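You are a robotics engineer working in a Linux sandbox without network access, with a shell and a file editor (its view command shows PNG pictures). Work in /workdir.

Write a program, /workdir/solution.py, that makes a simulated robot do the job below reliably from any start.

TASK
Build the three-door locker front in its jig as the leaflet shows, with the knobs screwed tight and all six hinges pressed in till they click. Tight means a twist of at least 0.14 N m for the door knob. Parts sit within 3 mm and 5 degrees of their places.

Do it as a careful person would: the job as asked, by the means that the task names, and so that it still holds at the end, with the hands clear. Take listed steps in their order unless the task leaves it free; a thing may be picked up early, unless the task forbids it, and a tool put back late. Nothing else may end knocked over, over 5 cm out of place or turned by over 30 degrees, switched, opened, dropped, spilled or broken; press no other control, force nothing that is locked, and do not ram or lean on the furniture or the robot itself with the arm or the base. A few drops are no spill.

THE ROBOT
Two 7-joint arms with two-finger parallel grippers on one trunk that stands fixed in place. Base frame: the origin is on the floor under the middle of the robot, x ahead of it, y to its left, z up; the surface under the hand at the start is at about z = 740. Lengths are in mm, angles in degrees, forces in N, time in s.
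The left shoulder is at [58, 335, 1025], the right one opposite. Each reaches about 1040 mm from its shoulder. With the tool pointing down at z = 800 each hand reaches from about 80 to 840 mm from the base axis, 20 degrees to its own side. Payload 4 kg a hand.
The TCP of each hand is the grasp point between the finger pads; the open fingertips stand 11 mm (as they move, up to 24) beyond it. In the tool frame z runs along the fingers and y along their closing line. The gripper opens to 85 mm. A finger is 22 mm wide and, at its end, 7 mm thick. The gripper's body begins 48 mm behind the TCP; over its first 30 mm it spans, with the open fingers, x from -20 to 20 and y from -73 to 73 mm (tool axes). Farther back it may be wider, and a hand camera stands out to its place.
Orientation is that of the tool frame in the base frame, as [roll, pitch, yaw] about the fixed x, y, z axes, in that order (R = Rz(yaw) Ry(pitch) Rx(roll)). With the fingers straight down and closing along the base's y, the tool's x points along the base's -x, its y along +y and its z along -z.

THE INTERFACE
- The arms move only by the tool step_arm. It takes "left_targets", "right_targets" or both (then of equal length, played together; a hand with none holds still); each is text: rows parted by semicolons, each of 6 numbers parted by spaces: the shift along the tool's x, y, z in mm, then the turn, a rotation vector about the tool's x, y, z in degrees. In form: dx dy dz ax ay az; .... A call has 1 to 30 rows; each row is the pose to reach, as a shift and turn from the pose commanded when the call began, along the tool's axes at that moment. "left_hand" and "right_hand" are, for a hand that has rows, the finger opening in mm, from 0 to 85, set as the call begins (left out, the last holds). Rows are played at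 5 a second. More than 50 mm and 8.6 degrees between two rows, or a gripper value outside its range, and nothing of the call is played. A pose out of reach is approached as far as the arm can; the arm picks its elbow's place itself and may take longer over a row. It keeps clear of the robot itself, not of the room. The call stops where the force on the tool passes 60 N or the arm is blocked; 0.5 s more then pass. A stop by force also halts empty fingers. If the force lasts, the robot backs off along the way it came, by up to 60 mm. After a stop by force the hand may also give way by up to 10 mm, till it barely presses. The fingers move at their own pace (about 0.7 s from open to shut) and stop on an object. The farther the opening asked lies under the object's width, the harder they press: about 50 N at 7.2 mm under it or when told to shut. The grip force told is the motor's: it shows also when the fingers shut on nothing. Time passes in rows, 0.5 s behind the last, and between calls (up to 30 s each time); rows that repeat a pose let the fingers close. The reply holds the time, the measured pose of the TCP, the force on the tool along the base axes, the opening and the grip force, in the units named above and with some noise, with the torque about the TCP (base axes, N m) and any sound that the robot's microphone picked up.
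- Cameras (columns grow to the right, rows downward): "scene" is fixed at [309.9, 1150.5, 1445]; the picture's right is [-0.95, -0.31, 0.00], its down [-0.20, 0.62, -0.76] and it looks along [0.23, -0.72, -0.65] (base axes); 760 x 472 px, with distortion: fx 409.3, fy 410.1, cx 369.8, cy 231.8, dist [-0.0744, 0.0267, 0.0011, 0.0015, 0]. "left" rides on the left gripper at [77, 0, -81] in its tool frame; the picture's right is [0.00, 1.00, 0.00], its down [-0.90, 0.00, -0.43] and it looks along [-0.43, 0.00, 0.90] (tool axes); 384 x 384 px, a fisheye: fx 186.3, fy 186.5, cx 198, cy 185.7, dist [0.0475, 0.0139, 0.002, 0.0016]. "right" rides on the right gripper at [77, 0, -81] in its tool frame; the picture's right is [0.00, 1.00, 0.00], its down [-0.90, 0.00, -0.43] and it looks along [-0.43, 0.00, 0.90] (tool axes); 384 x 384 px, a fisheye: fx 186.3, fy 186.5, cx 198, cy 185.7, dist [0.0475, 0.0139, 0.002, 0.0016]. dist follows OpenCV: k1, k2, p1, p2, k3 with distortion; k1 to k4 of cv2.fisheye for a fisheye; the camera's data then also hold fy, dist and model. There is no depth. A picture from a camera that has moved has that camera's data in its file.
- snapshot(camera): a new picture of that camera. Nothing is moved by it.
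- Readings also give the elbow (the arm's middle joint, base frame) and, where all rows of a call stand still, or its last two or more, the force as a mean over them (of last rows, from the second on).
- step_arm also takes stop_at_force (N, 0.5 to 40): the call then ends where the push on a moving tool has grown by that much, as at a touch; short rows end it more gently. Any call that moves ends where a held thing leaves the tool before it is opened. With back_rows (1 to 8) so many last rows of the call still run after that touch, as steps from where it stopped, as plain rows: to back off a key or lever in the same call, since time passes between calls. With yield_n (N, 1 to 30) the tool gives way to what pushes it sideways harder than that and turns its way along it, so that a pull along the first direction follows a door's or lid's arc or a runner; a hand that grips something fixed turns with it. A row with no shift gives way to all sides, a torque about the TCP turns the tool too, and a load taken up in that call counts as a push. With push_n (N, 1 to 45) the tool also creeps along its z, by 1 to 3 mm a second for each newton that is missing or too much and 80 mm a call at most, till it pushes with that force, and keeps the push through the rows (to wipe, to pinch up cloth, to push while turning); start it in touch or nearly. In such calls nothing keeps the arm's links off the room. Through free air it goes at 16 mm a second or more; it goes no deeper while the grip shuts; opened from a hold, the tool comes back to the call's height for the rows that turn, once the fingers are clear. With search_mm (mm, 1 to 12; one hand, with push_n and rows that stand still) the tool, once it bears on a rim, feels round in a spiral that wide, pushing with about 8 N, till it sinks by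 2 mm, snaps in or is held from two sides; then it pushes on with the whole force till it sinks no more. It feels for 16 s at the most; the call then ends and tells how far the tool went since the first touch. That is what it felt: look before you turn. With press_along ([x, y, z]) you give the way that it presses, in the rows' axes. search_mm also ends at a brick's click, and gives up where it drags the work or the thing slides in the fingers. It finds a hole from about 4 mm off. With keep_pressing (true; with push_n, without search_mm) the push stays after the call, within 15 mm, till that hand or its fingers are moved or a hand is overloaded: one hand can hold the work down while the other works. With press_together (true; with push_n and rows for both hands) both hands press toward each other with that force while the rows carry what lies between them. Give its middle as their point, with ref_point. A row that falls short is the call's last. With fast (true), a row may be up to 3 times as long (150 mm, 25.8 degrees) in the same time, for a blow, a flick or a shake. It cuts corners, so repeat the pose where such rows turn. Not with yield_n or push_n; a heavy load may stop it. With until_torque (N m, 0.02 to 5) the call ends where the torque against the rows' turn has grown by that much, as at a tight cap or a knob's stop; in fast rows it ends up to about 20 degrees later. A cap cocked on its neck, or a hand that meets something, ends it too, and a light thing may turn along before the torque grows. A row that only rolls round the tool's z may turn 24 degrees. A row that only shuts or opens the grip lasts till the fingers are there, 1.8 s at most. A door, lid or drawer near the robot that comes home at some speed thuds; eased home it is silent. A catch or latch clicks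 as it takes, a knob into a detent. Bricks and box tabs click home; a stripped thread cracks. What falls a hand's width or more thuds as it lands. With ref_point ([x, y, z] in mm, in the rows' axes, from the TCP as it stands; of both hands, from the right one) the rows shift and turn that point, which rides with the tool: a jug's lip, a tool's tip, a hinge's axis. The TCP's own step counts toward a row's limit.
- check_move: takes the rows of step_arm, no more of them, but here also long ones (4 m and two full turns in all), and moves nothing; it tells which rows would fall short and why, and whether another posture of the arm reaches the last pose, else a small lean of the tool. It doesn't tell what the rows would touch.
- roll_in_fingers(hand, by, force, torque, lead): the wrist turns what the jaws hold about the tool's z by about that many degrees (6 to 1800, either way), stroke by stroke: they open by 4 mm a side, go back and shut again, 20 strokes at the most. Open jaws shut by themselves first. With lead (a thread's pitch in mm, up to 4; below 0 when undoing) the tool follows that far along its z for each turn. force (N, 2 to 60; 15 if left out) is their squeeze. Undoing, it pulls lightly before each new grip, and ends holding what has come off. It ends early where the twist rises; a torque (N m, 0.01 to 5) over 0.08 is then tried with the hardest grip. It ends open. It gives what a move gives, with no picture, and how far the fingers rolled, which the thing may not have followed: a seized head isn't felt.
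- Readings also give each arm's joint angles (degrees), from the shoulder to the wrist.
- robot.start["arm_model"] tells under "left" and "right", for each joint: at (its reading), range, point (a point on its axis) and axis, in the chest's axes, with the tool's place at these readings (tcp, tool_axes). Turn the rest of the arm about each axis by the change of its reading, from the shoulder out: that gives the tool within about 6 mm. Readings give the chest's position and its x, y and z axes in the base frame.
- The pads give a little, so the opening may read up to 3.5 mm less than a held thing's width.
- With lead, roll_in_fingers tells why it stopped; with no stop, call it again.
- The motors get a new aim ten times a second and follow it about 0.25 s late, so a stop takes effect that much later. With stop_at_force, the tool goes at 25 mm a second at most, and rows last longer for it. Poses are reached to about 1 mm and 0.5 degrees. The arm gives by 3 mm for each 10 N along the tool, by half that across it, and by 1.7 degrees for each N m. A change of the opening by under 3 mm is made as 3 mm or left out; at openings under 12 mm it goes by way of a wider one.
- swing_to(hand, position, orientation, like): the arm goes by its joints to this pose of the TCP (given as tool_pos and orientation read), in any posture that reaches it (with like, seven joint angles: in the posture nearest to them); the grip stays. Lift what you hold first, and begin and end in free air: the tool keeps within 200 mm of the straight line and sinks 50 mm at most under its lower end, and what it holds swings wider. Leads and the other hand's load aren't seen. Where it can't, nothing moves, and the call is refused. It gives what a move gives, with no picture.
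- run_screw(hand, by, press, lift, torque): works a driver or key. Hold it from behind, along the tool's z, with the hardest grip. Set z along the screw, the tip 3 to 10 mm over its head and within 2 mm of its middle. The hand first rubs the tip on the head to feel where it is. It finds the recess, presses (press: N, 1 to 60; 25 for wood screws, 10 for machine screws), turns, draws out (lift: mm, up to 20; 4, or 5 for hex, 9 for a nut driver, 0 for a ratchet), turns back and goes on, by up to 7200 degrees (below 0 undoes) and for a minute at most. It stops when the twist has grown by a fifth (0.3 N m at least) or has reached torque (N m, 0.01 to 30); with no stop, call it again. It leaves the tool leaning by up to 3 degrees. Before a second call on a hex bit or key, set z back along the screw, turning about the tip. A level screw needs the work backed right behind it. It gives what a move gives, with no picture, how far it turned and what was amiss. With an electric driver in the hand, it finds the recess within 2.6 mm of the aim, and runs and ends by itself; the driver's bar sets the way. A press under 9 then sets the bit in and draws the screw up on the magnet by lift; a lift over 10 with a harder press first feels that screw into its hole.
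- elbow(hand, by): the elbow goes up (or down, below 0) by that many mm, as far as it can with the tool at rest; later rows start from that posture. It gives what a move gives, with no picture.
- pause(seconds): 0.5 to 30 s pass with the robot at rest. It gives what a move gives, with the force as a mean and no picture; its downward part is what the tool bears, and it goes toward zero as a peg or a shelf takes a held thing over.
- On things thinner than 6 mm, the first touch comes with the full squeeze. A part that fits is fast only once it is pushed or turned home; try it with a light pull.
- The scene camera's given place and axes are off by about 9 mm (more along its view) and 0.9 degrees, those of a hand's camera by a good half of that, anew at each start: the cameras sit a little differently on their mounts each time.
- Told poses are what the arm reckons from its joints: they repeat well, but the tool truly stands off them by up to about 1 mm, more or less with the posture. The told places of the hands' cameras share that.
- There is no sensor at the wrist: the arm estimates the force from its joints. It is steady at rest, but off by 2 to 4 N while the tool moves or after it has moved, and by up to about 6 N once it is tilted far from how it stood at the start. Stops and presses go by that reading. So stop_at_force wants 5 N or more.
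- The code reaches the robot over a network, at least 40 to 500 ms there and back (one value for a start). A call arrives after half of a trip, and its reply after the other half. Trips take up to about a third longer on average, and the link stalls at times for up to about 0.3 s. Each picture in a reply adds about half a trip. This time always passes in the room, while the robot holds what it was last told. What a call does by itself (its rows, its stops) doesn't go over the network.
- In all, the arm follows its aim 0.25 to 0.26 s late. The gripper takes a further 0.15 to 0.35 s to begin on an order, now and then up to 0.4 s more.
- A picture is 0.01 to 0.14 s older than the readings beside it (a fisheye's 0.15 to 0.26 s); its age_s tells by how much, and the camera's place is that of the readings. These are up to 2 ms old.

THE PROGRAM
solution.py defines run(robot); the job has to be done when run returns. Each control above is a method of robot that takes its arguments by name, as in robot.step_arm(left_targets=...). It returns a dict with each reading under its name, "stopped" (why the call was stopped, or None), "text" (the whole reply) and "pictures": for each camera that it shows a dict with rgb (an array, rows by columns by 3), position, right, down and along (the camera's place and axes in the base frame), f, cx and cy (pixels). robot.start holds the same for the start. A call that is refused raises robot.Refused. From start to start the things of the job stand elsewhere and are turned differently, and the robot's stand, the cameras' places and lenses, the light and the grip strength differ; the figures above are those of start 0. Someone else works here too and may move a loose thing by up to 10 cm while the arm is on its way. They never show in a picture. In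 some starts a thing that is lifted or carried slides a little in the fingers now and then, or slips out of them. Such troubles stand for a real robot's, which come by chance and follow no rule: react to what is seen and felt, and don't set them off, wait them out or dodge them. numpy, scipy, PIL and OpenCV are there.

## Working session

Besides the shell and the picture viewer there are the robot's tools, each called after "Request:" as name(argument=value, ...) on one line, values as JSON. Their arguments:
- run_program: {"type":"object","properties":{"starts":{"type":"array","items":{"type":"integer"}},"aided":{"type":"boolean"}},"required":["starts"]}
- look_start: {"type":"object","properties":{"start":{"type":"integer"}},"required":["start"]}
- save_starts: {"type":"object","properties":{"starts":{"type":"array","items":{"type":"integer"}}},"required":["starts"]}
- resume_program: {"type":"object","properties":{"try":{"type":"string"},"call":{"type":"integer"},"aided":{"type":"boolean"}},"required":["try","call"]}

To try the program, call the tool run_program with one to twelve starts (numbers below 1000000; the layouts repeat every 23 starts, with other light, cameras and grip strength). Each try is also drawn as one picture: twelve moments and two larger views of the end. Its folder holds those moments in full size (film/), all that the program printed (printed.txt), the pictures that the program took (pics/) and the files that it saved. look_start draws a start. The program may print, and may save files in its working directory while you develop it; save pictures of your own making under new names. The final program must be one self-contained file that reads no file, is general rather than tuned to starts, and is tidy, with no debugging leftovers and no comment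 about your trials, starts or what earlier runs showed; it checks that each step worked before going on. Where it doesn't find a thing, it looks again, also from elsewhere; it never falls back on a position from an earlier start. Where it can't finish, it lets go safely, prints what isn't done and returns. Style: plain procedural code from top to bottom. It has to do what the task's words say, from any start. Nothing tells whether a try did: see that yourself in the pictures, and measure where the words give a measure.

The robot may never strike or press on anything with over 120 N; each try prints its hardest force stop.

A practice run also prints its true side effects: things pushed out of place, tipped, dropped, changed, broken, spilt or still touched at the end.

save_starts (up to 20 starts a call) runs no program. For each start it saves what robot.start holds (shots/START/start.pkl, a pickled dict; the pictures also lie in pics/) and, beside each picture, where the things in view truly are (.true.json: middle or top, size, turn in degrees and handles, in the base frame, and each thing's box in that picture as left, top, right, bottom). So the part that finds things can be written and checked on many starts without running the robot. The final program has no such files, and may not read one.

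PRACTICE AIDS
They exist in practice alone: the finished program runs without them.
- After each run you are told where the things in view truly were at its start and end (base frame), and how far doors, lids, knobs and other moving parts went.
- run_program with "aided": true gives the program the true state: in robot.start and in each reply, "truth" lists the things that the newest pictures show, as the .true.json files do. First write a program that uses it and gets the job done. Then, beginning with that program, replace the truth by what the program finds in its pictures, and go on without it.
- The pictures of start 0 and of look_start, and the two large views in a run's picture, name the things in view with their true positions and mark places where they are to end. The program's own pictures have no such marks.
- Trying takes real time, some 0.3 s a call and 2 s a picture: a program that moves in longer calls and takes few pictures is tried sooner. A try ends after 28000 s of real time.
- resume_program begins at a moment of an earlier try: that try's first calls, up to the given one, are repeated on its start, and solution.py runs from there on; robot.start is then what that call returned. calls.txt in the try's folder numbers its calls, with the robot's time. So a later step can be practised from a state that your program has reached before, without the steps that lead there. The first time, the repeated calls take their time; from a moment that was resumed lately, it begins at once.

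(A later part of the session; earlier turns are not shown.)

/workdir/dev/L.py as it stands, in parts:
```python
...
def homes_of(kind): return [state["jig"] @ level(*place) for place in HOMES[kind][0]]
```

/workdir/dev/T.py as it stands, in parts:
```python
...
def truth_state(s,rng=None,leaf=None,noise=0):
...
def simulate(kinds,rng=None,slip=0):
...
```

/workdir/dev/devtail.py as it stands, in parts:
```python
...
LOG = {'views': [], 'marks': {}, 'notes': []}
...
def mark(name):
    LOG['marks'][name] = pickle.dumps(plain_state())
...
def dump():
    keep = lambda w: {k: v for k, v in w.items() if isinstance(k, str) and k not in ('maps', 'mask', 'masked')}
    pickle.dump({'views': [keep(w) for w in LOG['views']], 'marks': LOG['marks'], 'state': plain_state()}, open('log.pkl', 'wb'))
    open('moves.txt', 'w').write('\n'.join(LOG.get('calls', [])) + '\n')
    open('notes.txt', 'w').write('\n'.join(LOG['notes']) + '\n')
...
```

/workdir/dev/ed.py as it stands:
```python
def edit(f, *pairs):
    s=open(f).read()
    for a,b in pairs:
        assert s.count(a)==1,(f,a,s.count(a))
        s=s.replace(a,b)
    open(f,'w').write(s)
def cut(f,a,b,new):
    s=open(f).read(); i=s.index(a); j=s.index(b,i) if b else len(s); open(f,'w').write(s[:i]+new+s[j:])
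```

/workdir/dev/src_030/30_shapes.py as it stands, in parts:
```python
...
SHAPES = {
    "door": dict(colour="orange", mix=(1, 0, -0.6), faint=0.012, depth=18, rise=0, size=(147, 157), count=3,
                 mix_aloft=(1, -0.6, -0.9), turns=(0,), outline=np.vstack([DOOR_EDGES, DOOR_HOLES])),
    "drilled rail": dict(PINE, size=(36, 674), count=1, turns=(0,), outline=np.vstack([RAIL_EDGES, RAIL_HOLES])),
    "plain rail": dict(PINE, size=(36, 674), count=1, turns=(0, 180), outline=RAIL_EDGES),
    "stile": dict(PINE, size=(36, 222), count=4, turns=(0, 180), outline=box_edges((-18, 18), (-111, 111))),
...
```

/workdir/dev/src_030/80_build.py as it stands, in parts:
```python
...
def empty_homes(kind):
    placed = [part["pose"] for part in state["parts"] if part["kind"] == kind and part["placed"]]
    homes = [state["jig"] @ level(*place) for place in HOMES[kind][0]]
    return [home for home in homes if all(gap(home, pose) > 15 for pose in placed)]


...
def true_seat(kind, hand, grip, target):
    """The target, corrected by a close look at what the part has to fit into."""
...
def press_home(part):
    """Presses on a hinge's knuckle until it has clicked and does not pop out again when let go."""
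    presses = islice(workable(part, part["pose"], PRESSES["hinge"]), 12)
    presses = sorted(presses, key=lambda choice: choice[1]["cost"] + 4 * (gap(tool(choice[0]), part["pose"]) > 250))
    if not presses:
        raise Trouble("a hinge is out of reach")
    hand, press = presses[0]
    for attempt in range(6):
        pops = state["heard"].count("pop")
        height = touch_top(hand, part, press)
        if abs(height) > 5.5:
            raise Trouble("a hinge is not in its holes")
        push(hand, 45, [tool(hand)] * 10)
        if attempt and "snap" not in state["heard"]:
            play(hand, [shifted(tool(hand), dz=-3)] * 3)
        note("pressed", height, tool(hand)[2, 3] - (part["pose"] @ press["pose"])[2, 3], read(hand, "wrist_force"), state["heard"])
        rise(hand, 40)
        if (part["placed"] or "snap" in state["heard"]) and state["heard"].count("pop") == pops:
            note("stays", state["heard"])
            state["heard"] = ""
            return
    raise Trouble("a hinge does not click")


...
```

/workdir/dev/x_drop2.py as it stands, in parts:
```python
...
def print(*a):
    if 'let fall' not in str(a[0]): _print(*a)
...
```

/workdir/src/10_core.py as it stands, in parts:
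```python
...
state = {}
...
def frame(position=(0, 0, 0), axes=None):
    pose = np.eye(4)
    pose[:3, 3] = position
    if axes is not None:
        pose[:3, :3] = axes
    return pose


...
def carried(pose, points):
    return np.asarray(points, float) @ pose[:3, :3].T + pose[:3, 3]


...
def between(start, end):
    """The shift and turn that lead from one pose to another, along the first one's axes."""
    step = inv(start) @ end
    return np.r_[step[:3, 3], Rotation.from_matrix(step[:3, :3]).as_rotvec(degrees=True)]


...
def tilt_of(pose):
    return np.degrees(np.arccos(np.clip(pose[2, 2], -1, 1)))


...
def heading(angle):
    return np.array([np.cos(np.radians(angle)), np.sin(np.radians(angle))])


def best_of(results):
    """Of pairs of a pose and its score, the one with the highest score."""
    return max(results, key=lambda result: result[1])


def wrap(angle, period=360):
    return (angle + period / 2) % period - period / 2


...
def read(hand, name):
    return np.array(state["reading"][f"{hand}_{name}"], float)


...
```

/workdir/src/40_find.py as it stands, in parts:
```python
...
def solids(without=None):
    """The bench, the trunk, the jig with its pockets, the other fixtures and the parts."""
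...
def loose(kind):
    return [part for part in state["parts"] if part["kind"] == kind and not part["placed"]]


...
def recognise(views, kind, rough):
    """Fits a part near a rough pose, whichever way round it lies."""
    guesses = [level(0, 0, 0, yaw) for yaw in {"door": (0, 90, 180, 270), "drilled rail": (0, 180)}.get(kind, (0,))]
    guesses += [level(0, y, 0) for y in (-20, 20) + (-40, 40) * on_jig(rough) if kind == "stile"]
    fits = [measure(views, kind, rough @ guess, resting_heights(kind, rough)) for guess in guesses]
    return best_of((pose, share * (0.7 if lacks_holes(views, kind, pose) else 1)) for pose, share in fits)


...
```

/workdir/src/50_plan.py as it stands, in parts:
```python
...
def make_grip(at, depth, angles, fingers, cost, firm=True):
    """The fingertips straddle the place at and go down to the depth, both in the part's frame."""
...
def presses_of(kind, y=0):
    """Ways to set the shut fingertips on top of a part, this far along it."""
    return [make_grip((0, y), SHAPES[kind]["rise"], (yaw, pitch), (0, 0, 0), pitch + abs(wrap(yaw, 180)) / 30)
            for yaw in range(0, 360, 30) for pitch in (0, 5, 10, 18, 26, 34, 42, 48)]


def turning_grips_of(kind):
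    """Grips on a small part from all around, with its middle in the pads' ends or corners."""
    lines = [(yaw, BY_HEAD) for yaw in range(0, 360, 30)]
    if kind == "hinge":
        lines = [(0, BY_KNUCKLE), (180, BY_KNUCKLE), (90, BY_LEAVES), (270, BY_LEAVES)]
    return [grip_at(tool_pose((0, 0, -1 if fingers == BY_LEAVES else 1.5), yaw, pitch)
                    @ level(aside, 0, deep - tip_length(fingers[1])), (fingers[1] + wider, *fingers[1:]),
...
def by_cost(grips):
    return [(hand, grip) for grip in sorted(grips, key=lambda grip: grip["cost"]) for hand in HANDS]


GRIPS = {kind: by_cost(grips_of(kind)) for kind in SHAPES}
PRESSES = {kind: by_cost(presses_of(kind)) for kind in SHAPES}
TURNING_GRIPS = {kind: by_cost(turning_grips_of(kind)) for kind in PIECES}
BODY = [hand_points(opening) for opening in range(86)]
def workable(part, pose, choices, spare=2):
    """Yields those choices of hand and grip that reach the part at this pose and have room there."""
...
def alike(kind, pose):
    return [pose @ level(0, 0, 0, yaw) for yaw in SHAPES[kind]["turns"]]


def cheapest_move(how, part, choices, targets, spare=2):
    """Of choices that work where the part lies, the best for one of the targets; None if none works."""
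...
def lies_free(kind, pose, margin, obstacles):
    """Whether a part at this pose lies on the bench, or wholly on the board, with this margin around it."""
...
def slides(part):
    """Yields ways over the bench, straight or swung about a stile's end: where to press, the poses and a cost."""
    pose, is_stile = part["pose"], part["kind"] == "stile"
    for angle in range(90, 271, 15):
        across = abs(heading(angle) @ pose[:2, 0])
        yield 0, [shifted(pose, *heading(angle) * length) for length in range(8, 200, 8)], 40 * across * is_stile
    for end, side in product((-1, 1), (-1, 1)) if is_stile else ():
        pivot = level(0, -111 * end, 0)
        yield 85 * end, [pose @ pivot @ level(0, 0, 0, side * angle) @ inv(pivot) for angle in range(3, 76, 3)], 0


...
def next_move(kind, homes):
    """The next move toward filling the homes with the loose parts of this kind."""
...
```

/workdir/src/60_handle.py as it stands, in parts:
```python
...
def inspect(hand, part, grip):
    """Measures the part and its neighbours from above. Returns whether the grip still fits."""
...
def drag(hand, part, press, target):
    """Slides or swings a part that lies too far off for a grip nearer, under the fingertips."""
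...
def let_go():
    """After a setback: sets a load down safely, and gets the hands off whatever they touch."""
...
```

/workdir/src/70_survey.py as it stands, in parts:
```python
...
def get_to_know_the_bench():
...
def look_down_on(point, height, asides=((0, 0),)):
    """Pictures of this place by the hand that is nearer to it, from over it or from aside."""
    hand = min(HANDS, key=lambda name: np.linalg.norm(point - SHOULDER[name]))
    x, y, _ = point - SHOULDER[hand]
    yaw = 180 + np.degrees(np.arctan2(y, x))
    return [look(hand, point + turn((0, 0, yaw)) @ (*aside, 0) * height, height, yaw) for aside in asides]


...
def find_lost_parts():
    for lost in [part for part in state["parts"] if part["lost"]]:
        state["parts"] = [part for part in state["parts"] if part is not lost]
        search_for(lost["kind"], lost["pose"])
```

View /workdir/m.png

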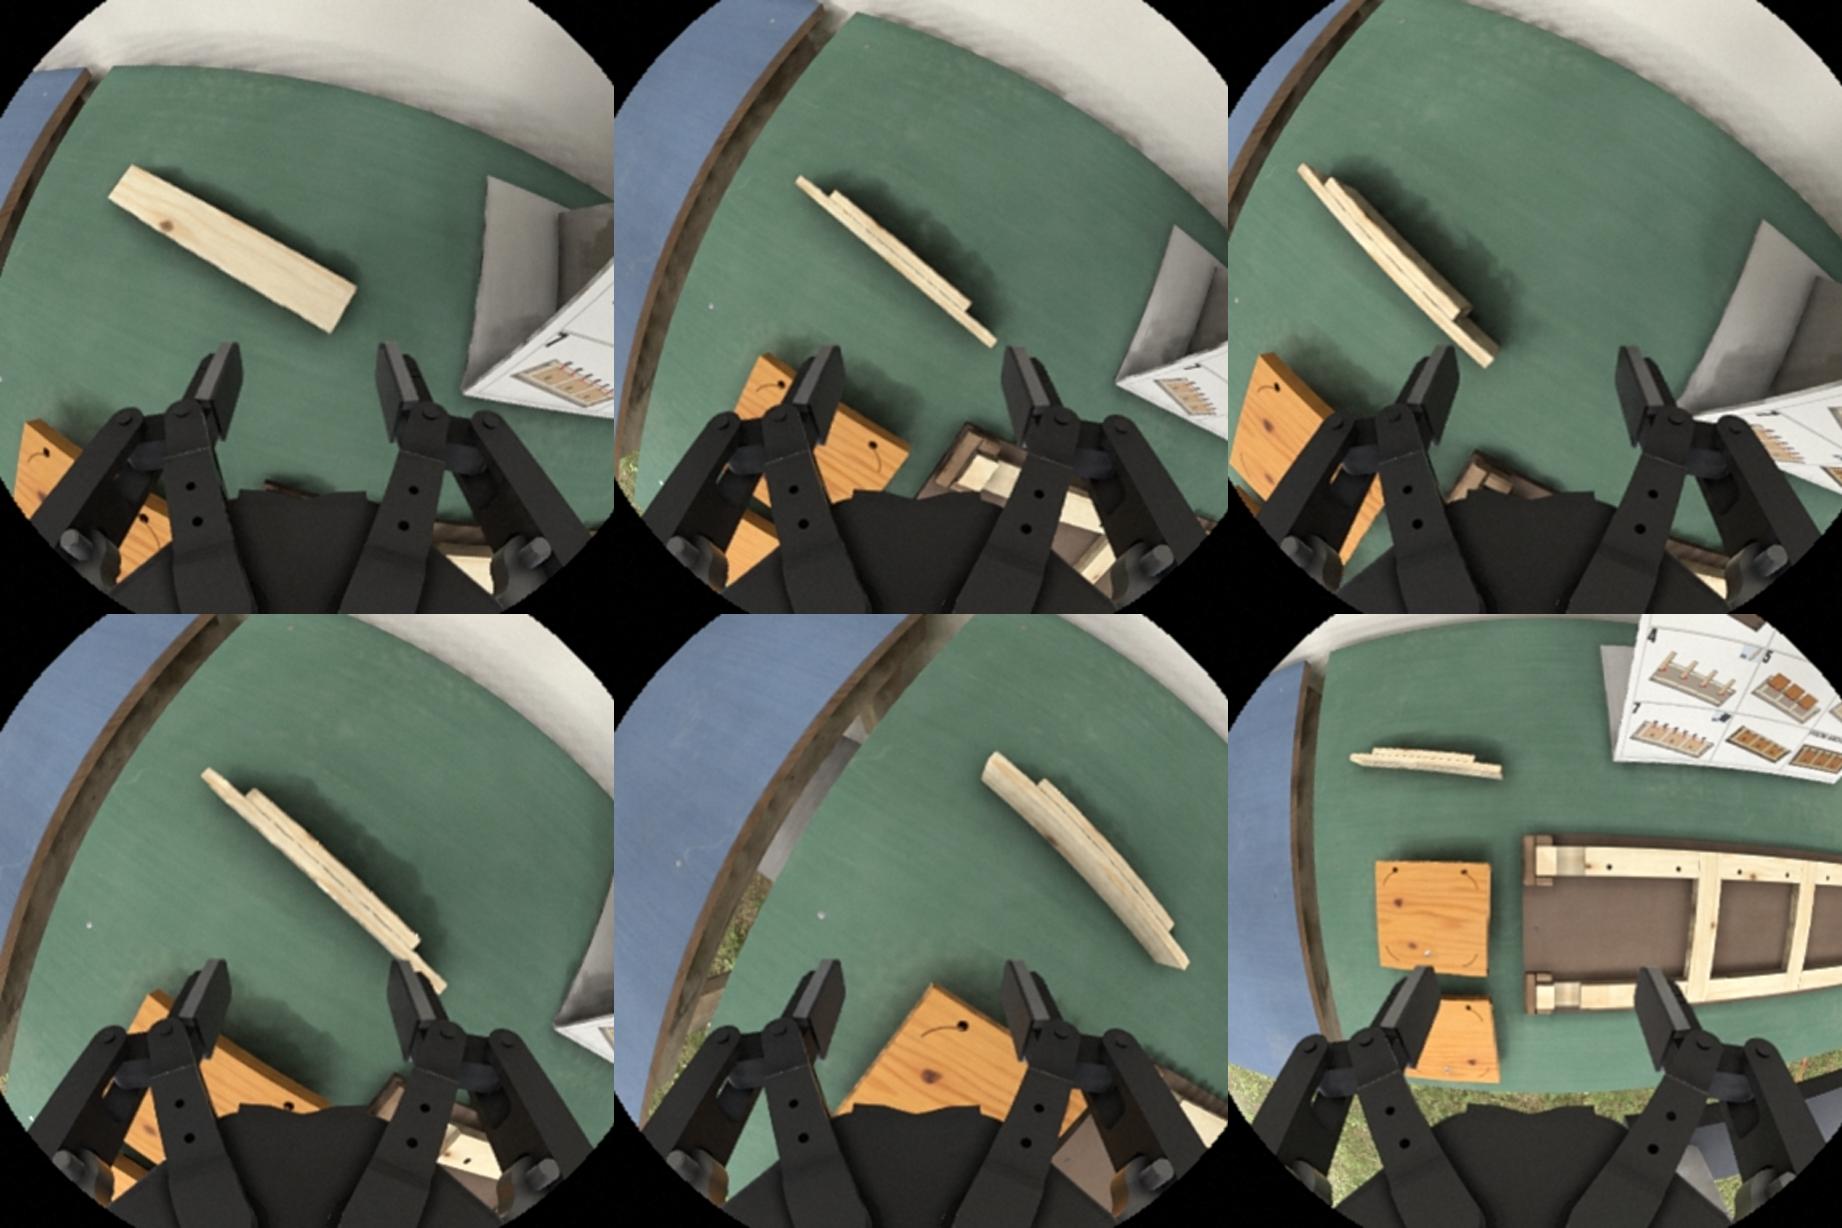

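```bash
cd /workdir; cat dev/x_drag.py; cat dev/mk.py; cat > dev/d1.py <<'EOF'
exec(open('/workdir/dev/T.py').read())
for s in range(23):
    truth_state(s)
    for k in ('plain rail','drilled rail'):
        for p,h in zip(loose(k),homes_of(k)): p.update(pose=h,placed=True)
    t=time.time(); print(s,simulate(['stile']),round(time.time()-t),flush=True)
EOF
timeout 500 python3 dev/d1.py
```

```text
QUIET=True
def run(robot):
    state.update(robot=robot, reading=robot.start, load=None, heard="", setbacks=0, tried=[], upset=False)
    try:
        get_to_know_the_bench()
        rng=np.random.default_rng(int(read('left','tool_pos')[0]*10)); n=0
        for rnd in range(9):
            opts=[]
            for part in loose('stile'):
                obstacles=solids(without=part)
                if tilt_of(part['pose'])>1: continue
                for y,targets,cost in slides(part):
                    targets=targets[:6]
                    if not all(lies_free('stile',t,4,obstacles) for t in targets): continue
                    p0,p1=carried(part['pose'],(0,y,0)),carried(targets[-1],(0,y,0))
                    d=(p1-p0)/np.linalg.norm(p1-p0)
                    if abs(d@part['pose'][:3,0])<0.85: continue
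                    pr=[c for c in workable(part,part['pose'],by_cost(presses_of('stile',y))) if c[1]['cost']>=34 and (part['pose']@c[1]['pose'])[:3,2]@d<-0.3]
                    m=pr and cheapest_move('drag',part,pr,[targets[-1]])
                    if m: opts.append((rng.random()+0.5*(y!=0)*(rnd%2)+p0[0]/300,y,m))
            if not opts: break
            _,y,m=max(opts,key=lambda o:o[0]); part=m['part']; DRAG_FORCE[0]=(8,15,22)[(rnd+int(read('left','tool_pos')[0]*0))%3]
            try:
                inspect(m['hand'],part,m['grip']); before=part['pose'].copy(); t0=None
                drag(m['hand'],part,m['grip'],m['target']); fell=LOG['notes'][-1]
                v=picture(m['hand']) if False else look_down_on(part['pose'][:3,3],200)[0]
                pose,share=best_of(recognise([v],'stile',g) for g in (part['pose'],before,frame((before[:3,3]+part['pose'][:3,3])/2,before[:3,:3])))
                part.update(pose=pose,lost=False)
                print(f"F{DRAG_FORCE[0]} y{y} c{m['grip']['cost']:.0f} want",between(before,m['target'])[[0,1,5]].round(),'got',between(before,pose)[[0,1,5]].round(),round(share,2),'dz',fell.split(']')[2].split()[-1])
                if share<0.6: part['lost']=True; find_lost_parts()
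            except Trouble as t:
                print('trouble',t); let_go()
    except Exception:
        print(traceback.format_exc())
    finally:
        dump()
"mk.py experiment [run mark] -> solution.py"
import sys,glob,pickle,zlib,base64
s=''.join(open(f).read() for f in sorted(glob.glob('/workdir/src/[0-9]*.py')))+open('/workdir/dev/devtail.py').read()
if len(sys.argv)>2:
    b=pickle.load(open(f'/workdir/runs/{sys.argv[2]}/log.pkl','rb'))['marks'][sys.argv[3]]
    s+=f'SAVED="{base64.b64encode(zlib.compress(b)).decode()}"\n'; print('resume at call',pickle.loads(b)['calls'])
s+=open(sys.argv[1]).read()
compile(s,'s','exec'); open('/workdir/solution.py','w').write(s)
0 stile: L0 L4 R16 L16 1
1 stile: L0 R4 L8 L20 2
2 stile: L0 L20 L84>s R0 L35~46 L20>s L0 7
3 stile: L0 L12 L20 R20 1
4 stile: L0 R16 L16 R20 0
5 stile: R0 L0 L0 L8 1
6 stile: L0 L4 R20 L8>d L16 1
7 stile: L20 L25 L18~52 L12 R35>s R4 4
8 stile: L0 R12 L15 L26~52 L12 4
9 stile: L0 L0 L4 R4 1
10 stile: L16 L20 L20>s L0 R26~52 R57>s L8 6
11 stile: L0 R20 L37>s R0 L8>d L35>s L8 3
12 stile: L0 L4 L4 R8 1
13 stile: L0 L4 L26~57 L12 R45>s R8 4
14 stile: L0 L12 R64>s R8 L35>s L8 1
15 stile: L0 L0 L12 L53>s L12 1
16 stile: L0 R8 L12 L16 0
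17 stile: L12 R18~29 R61>s L0 L18~23 L61>s L0 R34~63 R20>s R0 11
18 stile: L0 L0 R0 L26~57 L16>s L12 5
19 stile: L0 L0 R4 L8 1
20 stile: L0 R0 L0 L0 1
21 stile: L0 L12 L20 L24 1
22 stile: L0 R0 L0 L0 1
```

```bash
cd /workdir/src; grep -n "PRESSES\|presses_of" *.py; cat > /tmp/e.py <<'EOF'
exec(open('/workdir/dev/ed.py').read())
edit('50_plan.py',
('''    """Ways to set the shut fingertips on top of a part, this far along it."""
    return [make_grip((0, y), SHAPES[kind]["rise"], (yaw, pitch), (0, 0, 0), pitch + abs(wrap(yaw, 180)) / 30)
            for yaw in range(0, 360, 30) for pitch in (0, 5, 10, 18, 26, 34, 42, 48)]
''','''    """Ways to set the shut fingertips on top of a part, this far along it.

    On a stile, leaning fingertips bear near the farther edge, so that a drag does not roll it over.
    """
    presses = []
    for yaw, pitch in product(range(0, 360, 30), (0, 5, 10, 18, 26, 34, 42, 48, 54)):
        ahead = -heading(yaw) * np.add((9, 0), 11 * heading(pitch)[0]) * (kind == "stile" and pitch > 0)
        cost = pitch + abs(wrap(yaw, 180)) / 30
        presses.append(make_grip(ahead + (0, y), SHAPES[kind]["rise"], (yaw, pitch), (0, 0, 0), cost))
    return presses
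'''),
('''PRESSES = {kind: by_cost(presses_of(kind)) for kind in SHAPES}
''','''HINGE_PRESSES = by_cost(presses_of("hinge"))
'''))
edit('80_build.py',('PRESSES["hinge"]','HINGE_PRESSES'))
EOF
python3 /tmp/e.py; cd ..; cat > dev/d2.py <<'EOF'
exec(open('/workdir/dev/T.py').read())
for g in presses_of('stile',85):
    if g['cost']>=34:
        tips=carried(g['pose'],[(x,y,24.3) for x in(-11,11) for y in(-7,7)]); low=tips[tips[:,2]<0.1]
        if g['cost']<38: print(g['cost'],g['pose'][:3,2],low[:,:2].round().tolist())
for s in (2,7,8,10,13,17,18):
  for seed in range(2):
    truth_state(s,np.random.default_rng(seed+s*10),noise=1)
    for k in ('plain rail','drilled rail'):
        for p,h in zip(loose(k),homes_of(k)): p.update(pose=h,placed=True)
    t=time.time(); print(s,simulate(['stile']),round(time.time()-t),flush=True)
EOF
timeout 500 python3 dev/d2.py
```

```text
50_plan.py:65:def presses_of(kind, y=0):
50_plan.py:105:PRESSES = {kind: by_cost(presses_of(kind)) for kind in SHAPES}
50_plan.py:254:    presses = {y: list(workable(part, part["pose"], by_cost(presses_of(kind, y)))) for y in places}
80_build.py:116:    presses = islice(workable(part, part["pose"], PRESSES["hinge"]), 12)
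34.0 [-0.56  0.   -0.83] [[-9.0, 78.0], [-9.0, 92.0]]
35.0 [-0.48 -0.28 -0.83] [[-4.0, 79.0], [-11.0, 91.0]]
36.0 [-0.28 -0.48 -0.83] [[2.0, 82.0], [-11.0, 88.0]]
37.0 [-0.   -0.56 -0.83] [[7.0, 85.0], [-7.0, 85.0]]
36.0 [ 0.28 -0.48 -0.83] [[11.0, 88.0], [-2.0, 82.0]]
35.0 [ 0.48 -0.28 -0.83] [[11.0, 91.0], [4.0, 79.0]]
34.0 [ 0.56 -0.   -0.83] [[9.0, 92.0], [9.0, 78.0]]
35.0 [ 0.48  0.28 -0.83] [[4.0, 91.0], [11.0, 79.0]]
36.0 [ 0.28  0.48 -0.83] [[-2.0, 88.0], [11.0, 81.0]]
37.0 [ 0.    0.56 -0.83] [[-7.0, 85.0], [7.0, 85.0]]
36.0 [-0.28  0.48 -0.83] [[-11.0, 81.0], [2.0, 88.0]]
35.0 [-0.48  0.28 -0.83] [[-11.0, 79.0], [-4.0, 91.0]]
2 stile: L0 L20 L84>s L0 L35~46 L24>s L0 7
2 stile: L0 L20 L84>s R0 L35~46 L20>s L0 6
7 stile: L20 L32 L26~52 L12 R53>s R4 3
7 stile: L20 R28 L32 L26~52 L12 3
8 stile: L0 R12 L15 L26~52 L12 5
8 stile: L0 R12 L15 L26~52 L12 4
10 stile: L20 L24 L41>s L0 R26~52 R57>s L8 6
10 stile: L16 L20 L41>s L0 R26~52 R57>s L8 6
13 stile: L0 L4 L26~57 L12 R45>s R8 4
13 stile: L0 L4 L26~57 L12 R45>s R8 3
17 stile: L12 R26~29 R61>s L0 L18~23 L53>s L0 R42~63 R20>s R0 10
17 stile: L12 R26~29 R61>s L0 L18~23 L61>s L0 R42~63 R20>s R0 12
18 stile: L0 L0 R0 L34~57 L16>s L12 5
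18 stile: L0 L0 R0 L34~152 L0 3
```

```bash
cd /workdir; cat > dev/x_drag2.py <<'EOF'
QUIET=True
def report(tag, m):
    part=m['part']; inspect(m['hand'],part,m['grip']); before=part['pose'].copy()
    drag(m['hand'],part,m['grip'],m['target']); fell=LOG['notes'][-1]
    v=look_down_on(part['pose'][:3,3],200)[0]
    pose,share=best_of(recognise([v],'stile',g) for g in (part['pose'],before,frame((before[:3,3]+part['pose'][:3,3])/2,before[:3,:3])))
    part.update(pose=pose,lost=False)
    print(tag,f"c{m['grip']['cost']:.0f} want",between(before,m['target'])[[0,1,5]].round(),'got',between(before,pose)[[0,1,5]].round(),round(share,2),'dz',fell.split(']')[2].split()[-1])
    if share<0.6: part['lost']=True; find_lost_parts()
def run(robot):
    state.update(robot=robot, reading=robot.start, load=None, heard="", setbacks=0, tried=[], upset=False)
    try:
        get_to_know_the_bench(); mark('known')
        m=next_move('plain rail',empty_homes('plain rail'))
        try: true_seat('plain rail',m['hand'],m['grip'],m['target'])
        except Trouble: pass
        print(LOG['notes'][-1])
        rng=np.random.default_rng(int(read('left','tool_pos')[0]*10))
        for rnd in range(5):
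            far=[p for p in loose('stile') if not any(workable(p,p['pose'],GRIPS['stile']))]
            m=next((m for m in map(drag_move,far) if m),None)
            if not m: break
            try: report('planned',m)
            except Trouble as t: print('trouble',t); let_go()
        for rnd in range(4):
            opts=[]
            for part in loose('stile'):
                obstacles=solids(without=part)
                if tilt_of(part['pose'])>1: continue
                for y,targets,cost in slides(part):
                    targets=targets[:9]
                    if not all(lies_free('stile',t,4,obstacles) for t in targets): continue
                    p0,p1=carried(part['pose'],(0,y,0)),carried(targets[-1],(0,y,0))
                    d=(p1-p0)/np.linalg.norm(p1-p0)
                    if abs(d@part['pose'][:3,0])<0.85: continue
                    pr=[c for c in workable(part,part['pose'],by_cost(presses_of('stile',y))) if c[1]['cost']>=34 and (part['pose']@c[1]['pose'])[:3,2]@d<-0.3]
                    m=pr and cheapest_move('drag',part,pr,[targets[-1]])
                    if m: opts.append((rng.random()+0.7*(y!=0)*(rnd!=1)+p0[0]/300,y,m))
            if not opts: break
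            _,y,m=max(opts,key=lambda o:o[0])
            try: report(f'y{y}',m)
            except Trouble as t: print('trouble',t); let_go()
    except Exception:
        print(traceback.format_exc())
    finally:
        dump()
EOF
python3 dev/mk.py dev/x_drag2.py
```

```text
(no output)
```

Request:
run_program(starts=[692,694,2,697,700,13,17,18])

```text
start 692: the program ran to its end; ended at 157 s after 70 calls; force stops 0; side effects: none; picture: runs/034_start692/film.png
truly, at the start (base frame, mm): plain rail middle [366.0, 325.0, 749.0], turned -90.0 degrees; drilled rail middle [436.0, 332.0, 749.0], turned -88.0 degrees; stile middle [889.0, 758.0, 749.0], turned -13.0 degrees; stile middle [764.0, 469.0, 749.0], turned 4.0 degrees; stile middle [753.0, 195.0, 749.0], turned 4.0 degrees; stile middle [815.0, -112.0, 749.0], turned -174.0 degrees; locker door middle [430.0, 788.0, 777.0], turned -88.0 degrees; locker door middle [620.0, 788.0, 777.0], turned -93.0 degrees; locker door middle [590.0, -168.0, 777.0], turned -88.0 degrees; door knob middle [746.0, -81.0, 753.0], turned -105.0 degrees; door knob middle [723.0, -167.0, 753.0], turned -94.0 degrees; door knob middle [718.0, -273.0, 753.0], turned -101.0 degrees; knock-in hinge middle [375.0, -106.0, 755.0], turned -90.0 degrees; knock-in hinge middle [375.0, -168.0, 755.0], turned -90.0 degrees; knock-in hinge middle [375.0, -230.0, 755.0], turned -90.0 degrees; knock-in hinge middle [449.0, -106.0, 755.0], turned -90.0 degrees
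truly, at the end (base frame, mm): plain rail middle [366.0, 325.0, 749.0], turned -90.0 degrees; drilled rail middle [436.0, 332.0, 749.0], turned -88.0 degrees; stile middle [785.0, 825.0, 749.0], turned -43.0 degrees; stile middle [764.0, 469.0, 749.0], turned 4.0 degrees; stile middle [753.0, 195.0, 749.0], turned 4.0 degrees; stile middle [815.0, -112.0, 749.0], turned -174.0 degrees; locker door middle [430.0, 788.0, 777.0], turned -88.0 degrees; locker door middle [620.0, 788.0, 777.0], turned -93.0 degrees; locker door middle [590.0, -168.0, 777.0], turned -88.0 degrees; door knob middle [746.0, -81.0, 753.0], turned -105.0 degrees; door knob middle [723.0, -167.0, 753.0], turned -94.0 degrees; door knob middle [718.0, -273.0, 753.0], turned -101.0 degrees; knock-in hinge middle [375.0, -106.0, 755.0], turned -90.0 degrees; knock-in hinge middle [375.0, -168.0, 755.0], turned -90.0 degrees; knock-in hinge middle [375.0, -230.0, 755.0], turned -90.0 degrees; knock-in hinge middle [449.0, -106.0, 755.0], turned -90.0 degrees
[52 t114 v21] jig [599.52 310.38 749.  ] 0.10 [-1.48  0.38  0.    0.    0.    0.1 ] 0.98
planned c35 want [-45.   9. -24.] got [-50.  21. -15.] 0.98 dz -4.
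y0 c44 want [-72.   3.   0.] got [-69.   4. -15.] 0.97 dz -0.2

start 694: the program ran to its end; ended at 230 s after 98 calls; force stops 0; side effects: none; picture: runs/034_start694/film.png
truly, at the start (base frame, mm): plain rail middle [343.0, 185.0, 749.0], turned -91.0 degrees; drilled rail middle [427.0, 146.0, 749.0], turned -87.0 degrees; stile middle [904.0, 558.0, 749.0], turned -65.0 degrees; stile middle [764.0, 330.0, 749.0], turned 12.0 degrees; stile middle [762.0, -21.0, 749.0], turned 0.0 degrees; stile middle [916.0, -260.0, 749.0], turned -123.0 degrees; locker door middle [430.0, 638.0, 777.0], turned -88.0 degrees; locker door middle [620.0, 638.0, 777.0], turned -93.0 degrees; locker door middle [590.0, -318.0, 777.0], turned -88.0 degrees; door knob middle [758.0, -177.0, 753.0], turned -100.0 degrees; door knob middle [726.0, -261.0, 753.0], turned 96.0 degrees; door knob middle [768.0, -325.0, 753.0], turned 6.0 degrees; knock-in hinge middle [375.0, -256.0, 755.0], turned -90.0 degrees; knock-in hinge middle [375.0, -318.0, 755.0], turned -90.0 degrees; knock-in hinge middle [375.0, -380.0, 755.0], turned -90.0 degrees; knock-in hinge middle [449.0, -256.0, 755.0], turned -90.0 degrees
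truly, at the end (base frame, mm): plain rail middle [343.0, 185.0, 749.0], turned -91.0 degrees; drilled rail middle [427.0, 146.0, 749.0], turned -87.0 degrees; stile middle [856.0, 561.0, 749.0], turned -113.0 degrees; stile middle [764.0, 330.0, 749.0], turned 12.0 degrees; stile middle [762.0, -21.0, 749.0], turned 0.0 degrees; stile middle [820.0, -308.0, 749.0], turned -172.0 degrees; locker door middle [430.0, 638.0, 777.0], turned -88.0 degrees; locker door middle [620.0, 638.0, 777.0], turned -93.0 degrees; locker door middle [590.0, -318.0, 777.0], turned -88.0 degrees; door knob middle [758.0, -177.0, 753.0], turned -100.0 degrees; door knob middle [726.0, -261.0, 753.0], turned 96.0 degrees; door knob middle [768.0, -325.0, 753.0], turned 6.0 degrees; knock-in hinge middle [375.0, -256.0, 755.0], turned -90.0 degrees; knock-in hinge middle [375.0, -318.0, 755.0], turned -90.0 degrees; knock-in hinge middle [375.0, -380.0, 755.0], turned -90.0 degrees; knock-in hinge middle [449.0, -256.0, 755.0], turned -90.0 degrees
[51 t116 v21] jig [599.74 160.19 749.  ] 0.06 [-1.26  0.19  0.    0.    0.    0.06] 0.93
y-85 c44 want [-49.  12. -27.] got [-51.  16. -25.] 0.98 dz -2.1
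y0 c36 want [-72.  -7.   0.] got [-37. -12.  -3.] 0.13 dz -0.2
y85 c50 want [ 51. -12. -27.] got [ 49. -21. -23.] 0.91 dz -1.7
y-85 c35 want [-50.  12. -27.] got [-55.  13. -24.] 0.98 dz -2.8

start 2: the program ran to its end; ended at 129 s after 60 calls; force stops 0; side effects: none; picture: runs/034_start2/film.png
truly, at the start (base frame, mm): plain rail middle [366.0, 325.0, 749.0], turned -90.0 degrees; drilled rail middle [436.0, 331.0, 749.0], turned -88.0 degrees; stile middle [890.0, 757.0, 749.0], turned -13.0 degrees; stile middle [764.0, 468.0, 749.0], turned 4.0 degrees; stile middle [753.0, 194.0, 749.0], turned 4.0 degrees; stile middle [815.0, -112.0, 749.0], turned -174.0 degrees; locker door middle [430.0, 788.0, 777.0], turned -88.0 degrees; locker door middle [620.0, 788.0, 777.0], turned -93.0 degrees; locker door middle [590.0, -168.0, 777.0], turned -88.0 degrees; door knob middle [746.0, -82.0, 753.0], turned -105.0 degrees; door knob middle [723.0, -167.0, 753.0], turned -94.0 degrees; door knob middle [717.0, -273.0, 753.0], turned -101.0 degrees; knock-in hinge middle [375.0, -106.0, 755.0], turned -90.0 degrees; knock-in hinge middle [375.0, -168.0, 755.0], turned -90.0 degrees; knock-in hinge middle [375.0, -230.0, 755.0], turned -90.0 degrees; knock-in hinge middle [449.0, -106.0, 755.0], turned -90.0 degrees
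truly, at the end (base frame, mm): plain rail middle [366.0, 325.0, 749.0], turned -90.0 degrees; drilled rail middle [436.0, 331.0, 749.0], turned -88.0 degrees; stile middle [847.0, 796.0, 749.0], turned -26.0 degrees; stile middle [764.0, 468.0, 749.0], turned 4.0 degrees; stile middle [753.0, 194.0, 749.0], turned 4.0 degrees; stile middle [815.0, -112.0, 749.0], turned -174.0 degrees; locker door middle [430.0, 788.0, 777.0], turned -88.0 degrees; locker door middle [620.0, 788.0, 777.0], turned -93.0 degrees; locker door middle [590.0, -168.0, 777.0], turned -88.0 degrees; door knob middle [723.0, -167.0, 753.0], turned -94.0 degrees; door knob middle [717.0, -273.0, 753.0], turned -101.0 degrees; knock-in hinge middle [375.0, -106.0, 755.0], turned -90.0 degrees; knock-in hinge middle [375.0, -168.0, 755.0], turned -90.0 degrees; knock-in hinge middle [375.0, -230.0, 755.0], turned -90.0 degrees; knock-in hinge middle [449.0, -106.0, 755.0], turned -90.0 degrees; knock-in hinge middle [449.0, -168.0, 755.0], turned -90.0 degrees
[51 t106 v21] jig [600.47 310.06 749.  ] 0.01 [-0.53  0.06  0.    0.    0.    0.01] 0.94
planned c35 want [-45.   9. -24.] got [-48.  32. -16.] 0.75 dz -4.3

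start 697: the program ran to its end; ended at 208 s after 97 calls; force stops 0; side effects: none; picture: runs/034_start697/film.png
truly, at the start (base frame, mm): plain rail middle [358.0, 260.0, 749.0], turned -90.0 degrees; drilled rail middle [438.0, 273.0, 749.0], turned 92.0 degrees; stile middle [816.0, 640.0, 749.0], turned 21.0 degrees; stile middle [753.0, 399.0, 749.0], turned -179.0 degrees; stile middle [747.0, 60.0, 749.0], turned 0.0 degrees; stile middle [838.0, -189.0, 749.0], turned 35.0 degrees; locker door middle [430.0, 738.0, 777.0], turned -88.0 degrees; locker door middle [620.0, 738.0, 777.0], turned -93.0 degrees; locker door middle [590.0, -218.0, 777.0], turned -88.0 degrees; door knob middle [707.0, -149.0, 753.0], turned -89.0 degrees; door knob middle [719.0, -213.0, 753.0], turned -92.0 degrees; door knob middle [710.0, -311.0, 753.0], turned -66.0 degrees; knock-in hinge middle [375.0, -156.0, 755.0], turned -90.0 degrees; knock-in hinge middle [375.0, -218.0, 755.0], turned -90.0 degrees; knock-in hinge middle [375.0, -280.0, 755.0], turned -90.0 degrees; knock-in hinge middle [449.0, -156.0, 755.0], turned -90.0 degrees
truly, at the end (base frame, mm): plain rail middle [358.0, 260.0, 749.0], turned -90.0 degrees; drilled rail middle [438.0, 273.0, 749.0], turned 92.0 degrees; stile middle [757.0, 635.0, 749.0], turned 0.0 degrees; stile middle [753.0, 399.0, 749.0], turned -179.0 degrees; stile middle [747.0, 60.0, 749.0], turned 0.0 degrees; stile middle [785.0, -208.0, 749.0], turned 12.0 degrees; locker door middle [430.0, 738.0, 777.0], turned -88.0 degrees; locker door middle [620.0, 738.0, 777.0], turned -93.0 degrees; locker door middle [590.0, -218.0, 777.0], turned -88.0 degrees; door knob middle [707.0, -149.0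, 753.0], turned -89.0 degrees; door knob middle [719.0, -213.0, 753.0], turned -92.0 degrees; door knob middle [710.0, -311.0, 753.0], turned -66.0 degrees; knock-in hinge middle [375.0, -156.0, 755.0], turned -90.0 degrees; knock-in hinge middle [375.0, -218.0, 755.0], turned -90.0 degrees; knock-in hinge middle [375.0, -280.0, 755.0], turned -90.0 degrees; knock-in hinge middle [449.0, -156.0, 755.0], turned -90.0 degrees
[78 t160 v33] jig [600.06 260.71 749.  ] 0.06 [-0.94  1.71  0.    0.    0.    0.06] 0.81
planned c26 want [-50.  13. -27.] got [-56.   5. -21.] 0.66 dz -3.1
y-85 c34 want [-50.  11. -27.] got [-53.   4. -23.] 0.61 dz -2.8

start 700: the program ran to its end; ended at 157 s after 71 calls; force stops 0; side effects: none; picture: runs/034_start700/film.png
truly, at the start (base frame, mm): plain rail middle [364.0, 312.0, 749.0], turned -89.0 degrees; drilled rail middle [448.0, 310.0, 749.0], turned -90.0 degrees; stile middle [882.0, 662.0, 749.0], turned -90.0 degrees; stile middle [750.0, 430.0, 749.0], turned 3.0 degrees; stile middle [791.0, 146.0, 749.0], turned 2.0 degrees; stile middle [881.0, -115.0, 749.0], turned -171.0 degrees; locker door middle [430.0, 788.0, 777.0], turned -88.0 degrees; locker door middle [620.0, 788.0, 777.0], turned -93.0 degrees; locker door middle [590.0, -168.0, 777.0], turned -88.0 degrees; door knob middle [597.0, -56.0, 753.0], turned -88.0 degrees; door knob middle [738.0, -61.0, 753.0], turned -71.0 degrees; door knob middle [727.0, -158.0, 753.0], turned -102.0 degrees; knock-in hinge middle [375.0, -106.0, 755.0], turned -90.0 degrees; knock-in hinge middle [375.0, -168.0, 755.0], turned -90.0 degrees; knock-in hinge middle [375.0, -230.0, 755.0], turned -90.0 degrees; knock-in hinge middle [449.0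, -106.0, 755.0], turned -90.0 degrees
truly, at the end (base frame, mm): plain rail middle [364.0, 312.0, 749.0], turned -89.0 degrees; drilled rail middle [448.0, 310.0, 749.0], turned -90.0 degrees; stile middle [862.0, 594.0, 749.0], turned -79.0 degrees; stile middle [750.0, 430.0, 749.0], turned 3.0 degrees; stile middle [791.0, 146.0, 749.0], turned 2.0 degrees; stile middle [822.0, -110.0, 749.0], turned 168.0 degrees; locker door middle [430.0, 788.0, 777.0], turned -88.0 degrees; locker door middle [620.0, 788.0, 777.0], turned -93.0 degrees; locker door middle [590.0, -168.0, 777.0], turned -88.0 degrees; door knob middle [597.0, -56.0, 753.0], turned -88.0 degrees; door knob middle [738.0, -61.0, 753.0], turned -71.0 degrees; door knob middle [727.0, -158.0, 753.0], turned -102.0 degrees; knock-in hinge middle [375.0, -106.0, 755.0], turned -90.0 degrees; knock-in hinge middle [375.0, -168.0, 755.0], turned -90.0 degrees; knock-in hinge middle [375.0, -230.0, 755.0], turned -90.0 degrees; knock-in hinge middle [449.0, -106.0, 755.0], turned -90.0 degrees
[51 t104 v21] jig [599.6  310.47 749.  ] 0.11 [ 1.6   0.45  0.    0.    0.   -0.39] 0.84
planned c26 want [-51.  12. -27.] got [-57.   4. -21.] 0.74 dz -2.7
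y0 c36 want [ 69. -22.   0.] got [ 68. -22.  11.] 0.97 dz -0.3

start 13: the program ran to its end; ended at 257 s after 134 calls; force stops 0; side effects: none; picture: runs/034_start13/film.png
truly, at the start (base frame, mm): plain rail middle [364.0, 281.0, 749.0], turned -89.0 degrees; drilled rail middle [432.0, 277.0, 749.0], turned -89.0 degrees; stile middle [820.0, 697.0, 749.0], turned -156.0 degrees; stile middle [772.0, 441.0, 749.0], turned -10.0 degrees; stile middle [766.0, 175.0, 749.0], turned -3.0 degrees; stile middle [815.0, -262.0, 749.0], turned 172.0 degrees; locker door middle [430.0, 738.0, 777.0], turned -88.0 degrees; locker door middle [620.0, 738.0, 777.0], turned -93.0 degrees; locker door middle [590.0, -218.0, 777.0], turned -88.0 degrees; door knob middle [840.0, -62.0, 753.0], turned 179.0 degrees; door knob middle [728.0, -156.0, 753.0], turned -90.0 degrees; door knob middle [670.0, -335.0, 753.0], turned -85.0 degrees; knock-in hinge middle [375.0, -156.0, 755.0], turned -90.0 degrees; knock-in hinge middle [375.0, -218.0, 755.0], turned -90.0 degrees; knock-in hinge middle [375.0, -280.0, 755.0], turned -90.0 degrees; knock-in hinge middle [449.0, -156.0, 755.0], turned -90.0 degrees
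truly, at the end (base frame, mm): plain rail middle [364.0, 281.0, 749.0], turned -89.0 degrees; drilled rail middle [432.0, 277.0, 749.0], turned -89.0 degrees; stile middle [852.0, 623.0, 758.0], turned 22.0 degrees; stile middle [772.0, 441.0, 749.0], turned -10.0 degrees; stile middle [766.0, 175.0, 749.0], turned -3.0 degrees; stile middle [815.0, -262.0, 749.0], turned 172.0 degrees; locker door middle [430.0, 738.0, 777.0], turned -88.0 degrees; locker door middle [620.0, 738.0, 777.0], turned -93.0 degrees; locker door middle [590.0, -218.0, 777.0], turned -88.0 degrees; door knob middle [670.0, -335.0, 753.0], turned -85.0 degrees; knock-in hinge middle [375.0, -156.0, 755.0], turned -90.0 degrees; knock-in hinge middle [375.0, -218.0, 755.0], turned -90.0 degrees; knock-in hinge middle [375.0, -280.0, 755.0], turned -90.0 degrees; knock-in hinge middle [449.0, -156.0, 755.0], turned -90.0 degrees; knock-in hinge middle [449.0, -218.0, 755.0], turned -90.0 degrees; knock-in hinge middle [449.0, -280.0, 755.0], turned -90.0 degrees
[51 t102 v21] jig [600.07 260.11 749.  ] 0.04 [-0.93  1.11  0.    0.    0.    0.04] 0.85
planned c26 want [-55.  15. -30.] got [-5. -7. -1.] 0.17 dz -18.3

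start 17: the program ran to its end; ended at 269 s after 106 calls; force stops 0; side effects: none; picture: runs/034_start17/film.png
truly, at the start (base frame, mm): plain rail middle [419.0, 185.0, 749.0], turned -90.0 degrees; drilled rail middle [491.0, 120.0, 749.0], turned -88.0 degrees; stile middle [890.0, 539.0, 749.0], turned -74.0 degrees; stile middle [855.0, 335.0, 749.0], turned -2.0 degrees; stile middle [973.0, -185.0, 749.0], turned -8.0 degrees; stile middle [845.0, -199.0, 749.0], turned 13.0 degrees; locker door middle [480.0, 638.0, 777.0], turned -88.0 degrees; locker door middle [670.0, 638.0, 777.0], turned -93.0 degrees; locker door middle [640.0, -318.0, 777.0], turned -88.0 degrees; door knob middle [750.0, -245.0, 753.0], turned 21.0 degrees; door knob middle [766.0, -324.0, 753.0], turned -94.0 degrees; door knob middle [734.0, -434.0, 753.0], turned -86.0 degrees; knock-in hinge middle [425.0, -256.0, 755.0], turned -90.0 degrees; knock-in hinge middle [425.0, -318.0, 755.0], turned -90.0 degrees; knock-in hinge middle [425.0, -380.0, 755.0], turned -90.0 degrees; knock-in hinge middle [499.0, -256.0, 755.0], turned -90.0 degrees
truly, at the end (base frame, mm): plain rail middle [419.0, 185.0, 749.0], turned -90.0 degrees; drilled rail middle [491.0, 120.0, 749.0], turned -88.0 degrees; stile middle [846.0, 555.0, 749.0], turned -126.0 degrees; stile middle [826.0, 340.0, 749.0], turned -10.0 degrees; stile middle [926.0, -158.0, 749.0], turned -30.0 degrees; stile middle [814.0, -199.0, 749.0], turned 0.0 degrees; locker door middle [480.0, 638.0, 777.0], turned -88.0 degrees; locker door middle [670.0, 638.0, 777.0], turned -93.0 degrees; locker door middle [640.0, -318.0, 777.0], turned -88.0 degrees; door knob middle [750.0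, -245.0, 753.0], turned 21.0 degrees; door knob middle [766.0, -324.0, 753.0], turned -94.0 degrees; door knob middle [734.0, -434.0, 753.0], turned -86.0 degrees; knock-in hinge middle [425.0, -256.0, 755.0], turned -90.0 degrees; knock-in hinge middle [425.0, -318.0, 755.0], turned -90.0 degrees; knock-in hinge middle [425.0, -380.0, 755.0], turned -90.0 degrees; knock-in hinge middle [499.0, -256.0, 755.0], turned -90.0 degrees
[51 t124 v21] jig [649.54 159.73 749.  ] -0.03 [ 0.54 -0.27  0.    0.    0.   -0.03] 0.91
planned c26 want [-28.   4. -15.] got [-29.  10. -13.] 0.98 dz -2.7
planned c42 want [-49.  13. -27.] got [-50.  20. -22.] 0.97 dz -3.5
planned c18 want [-23.   3. -12.] got [-23.  14.  -8.] 0.7 dz -2.6
y0 c44 want [-72.  -0.   0.] got [-38. -11.  -1.] 0.28 dz -0.2
y-85 c44 want [-51.  12. -27.] got [-49.  23. -22.] 0.91 dz -1.1

start 18: the program ran to its end; ended at 148 s after 61 calls; force stops 0; side effects: none; picture: runs/034_start18/film.png
truly, at the start (base frame, mm): plain rail middle [300.0, 299.0, 749.0], turned -88.0 degrees; drilled rail middle [396.0, 241.0, 749.0], turned -90.0 degrees; stile middle [855.0, 659.0, 749.0], turned 18.0 degrees; stile middle [749.0, 379.0, 749.0], turned -6.0 degrees; stile middle [724.0, 107.0, 749.0], turned 2.0 degrees; stile middle [729.0, -210.0, 749.0], turned -175.0 degrees; locker door middle [380.0, 738.0, 777.0], turned -88.0 degrees; locker door middle [570.0, 738.0, 777.0], turned -93.0 degrees; locker door middle [540.0, -218.0, 777.0], turned -88.0 degrees; door knob middle [661.0, -154.0, 753.0], turned -76.0 degrees; door knob middle [651.0, -208.0, 753.0], turned -89.0 degrees; door knob middle [662.0, -271.0, 753.0], turned -156.0 degrees; knock-in hinge middle [325.0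, -156.0, 755.0], turned -90.0 degrees; knock-in hinge middle [325.0, -218.0, 755.0], turned -90.0 degrees; knock-in hinge middle [325.0, -280.0, 755.0], turned -90.0 degrees; knock-in hinge middle [399.0, -156.0, 755.0], turned -90.0 degrees
truly, at the end (base frame, mm): plain rail middle [300.0, 299.0, 749.0], turned -88.0 degrees; drilled rail middle [396.0, 241.0, 749.0], turned -90.0 degrees; stile middle [792.0, 662.0, 749.0], turned -7.0 degrees; stile middle [749.0, 379.0, 749.0], turned -6.0 degrees; stile middle [724.0, 107.0, 749.0], turned 2.0 degrees; stile middle [729.0, -210.0, 749.0], turned -175.0 degrees; locker door middle [380.0, 738.0, 777.0], turned -88.0 degrees; locker door middle [570.0, 738.0, 777.0], turned -93.0 degrees; locker door middle [540.0, -218.0, 777.0], turned -88.0 degrees; door knob middle [661.0, -154.0, 753.0], turned -76.0 degrees; door knob middle [651.0, -208.0, 753.0], turned -89.0 degrees; door knob middle [662.0, -271.0, 753.0], turned -156.0 degrees; knock-in hinge middle [325.0, -156.0, 755.0], turned -90.0 degrees; knock-in hinge middle [325.0, -218.0, 755.0], turned -90.0 degrees; knock-in hinge middle [325.0, -280.0, 755.0], turned -90.0 degrees; knock-in hinge middle [399.0, -156.0, 755.0], turned -90.0 degrees
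[51 t116 v21] jig [549.91 260.06 749.  ] 0.06 [-3.09 -1.94  0.    0.    0.    0.06] 0.90
planned c34 want [-56.  16. -30.] got [-59.  11. -25.] 0.69 dz -3.1
```

```bash
cd /workdir/src; cat > /tmp/e.py <<'EOF'
exec(open('/workdir/dev/ed.py').read())
edit('50_plan.py',('yield 85 * end,','yield 58 * end,'))
EOF
python3 /tmp/e.py; cd ..; python3 - <<'EOF'
s=open('dev/x_drag2.py').read()
a=s.index("    v=look_down_on"); b=s.index("def run(")
s=s[:a]+'''    others=[p for p in loose('stile') if p is not part]; find_lost_parts()
    new=[p for p in loose('stile') if all(p is not o for o in others)]
    got=between(before,min(alike('stile',new[0]['pose']),key=lambda p:abs(between(before,p)[5])))[[0,1,5]].round() if new else 'LOST'
    print(tag,f"c{m['grip']['cost']:.0f} y{m['grip']['pose'][:2,3].round()} want",between(before,m['target'])[[0,1,5]].round(),'got',got,'dz',fell.split(']')[2].split()[-1])
'''+s[b:]
a=s.index("        m=next_move('plain rail'"); b=s.index("        rng=np")
s=s[:a]+s[b:]
s=s.replace("0.7*(y!=0)*(rnd!=1)","0.9*((y!=0)==(rnd%2))").replace("c[1]['cost']>=34","c[1]['cost']>=26")
open('dev/x_drag2.py','w').write(s)
EOF
timeout 500 python3 dev/d2.py | grep stile; python3 dev/mk.py dev/x_drag2.py
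```

```text
2 stile: L0 L20 L84>s L0 L43~46 L24>s L0 7
2 stile: L0 L20 L84>s R0 L43~46 L20>s L0 6
7 stile: L20 L32 L26~52 L12 R53>s R4 3
7 stile: L20 R28 L32 L26~52 L12 3
8 stile: L0 R12 L15 L26~52 L12 6
8 stile: L0 R12 L15 L26~52 L12 7
10 stile: L20 L24 L41>s L0 R26~52 R57>s L8 5
10 stile: L16 L20 L41>s L0 R26~52 R57>s L8 9
13 stile: L0 L4 L26~57 L12 R45>s R8 6
13 stile: L0 L4 L26~57 L12 R45>s R8 5
17 stile: L12 R18~29 R61>s L0 L18~23 L53>s L0 R42~63 R20>s R0 12
17 stile: L12 R18~29 R61>s L0 L18~23 L61>s L0 R42~63 R20>s R0 11
18 stile: L0 L0 R0 L34~57 L16>s L12 9
18 stile: L0 L0 R0 L34~152 L0 4
```

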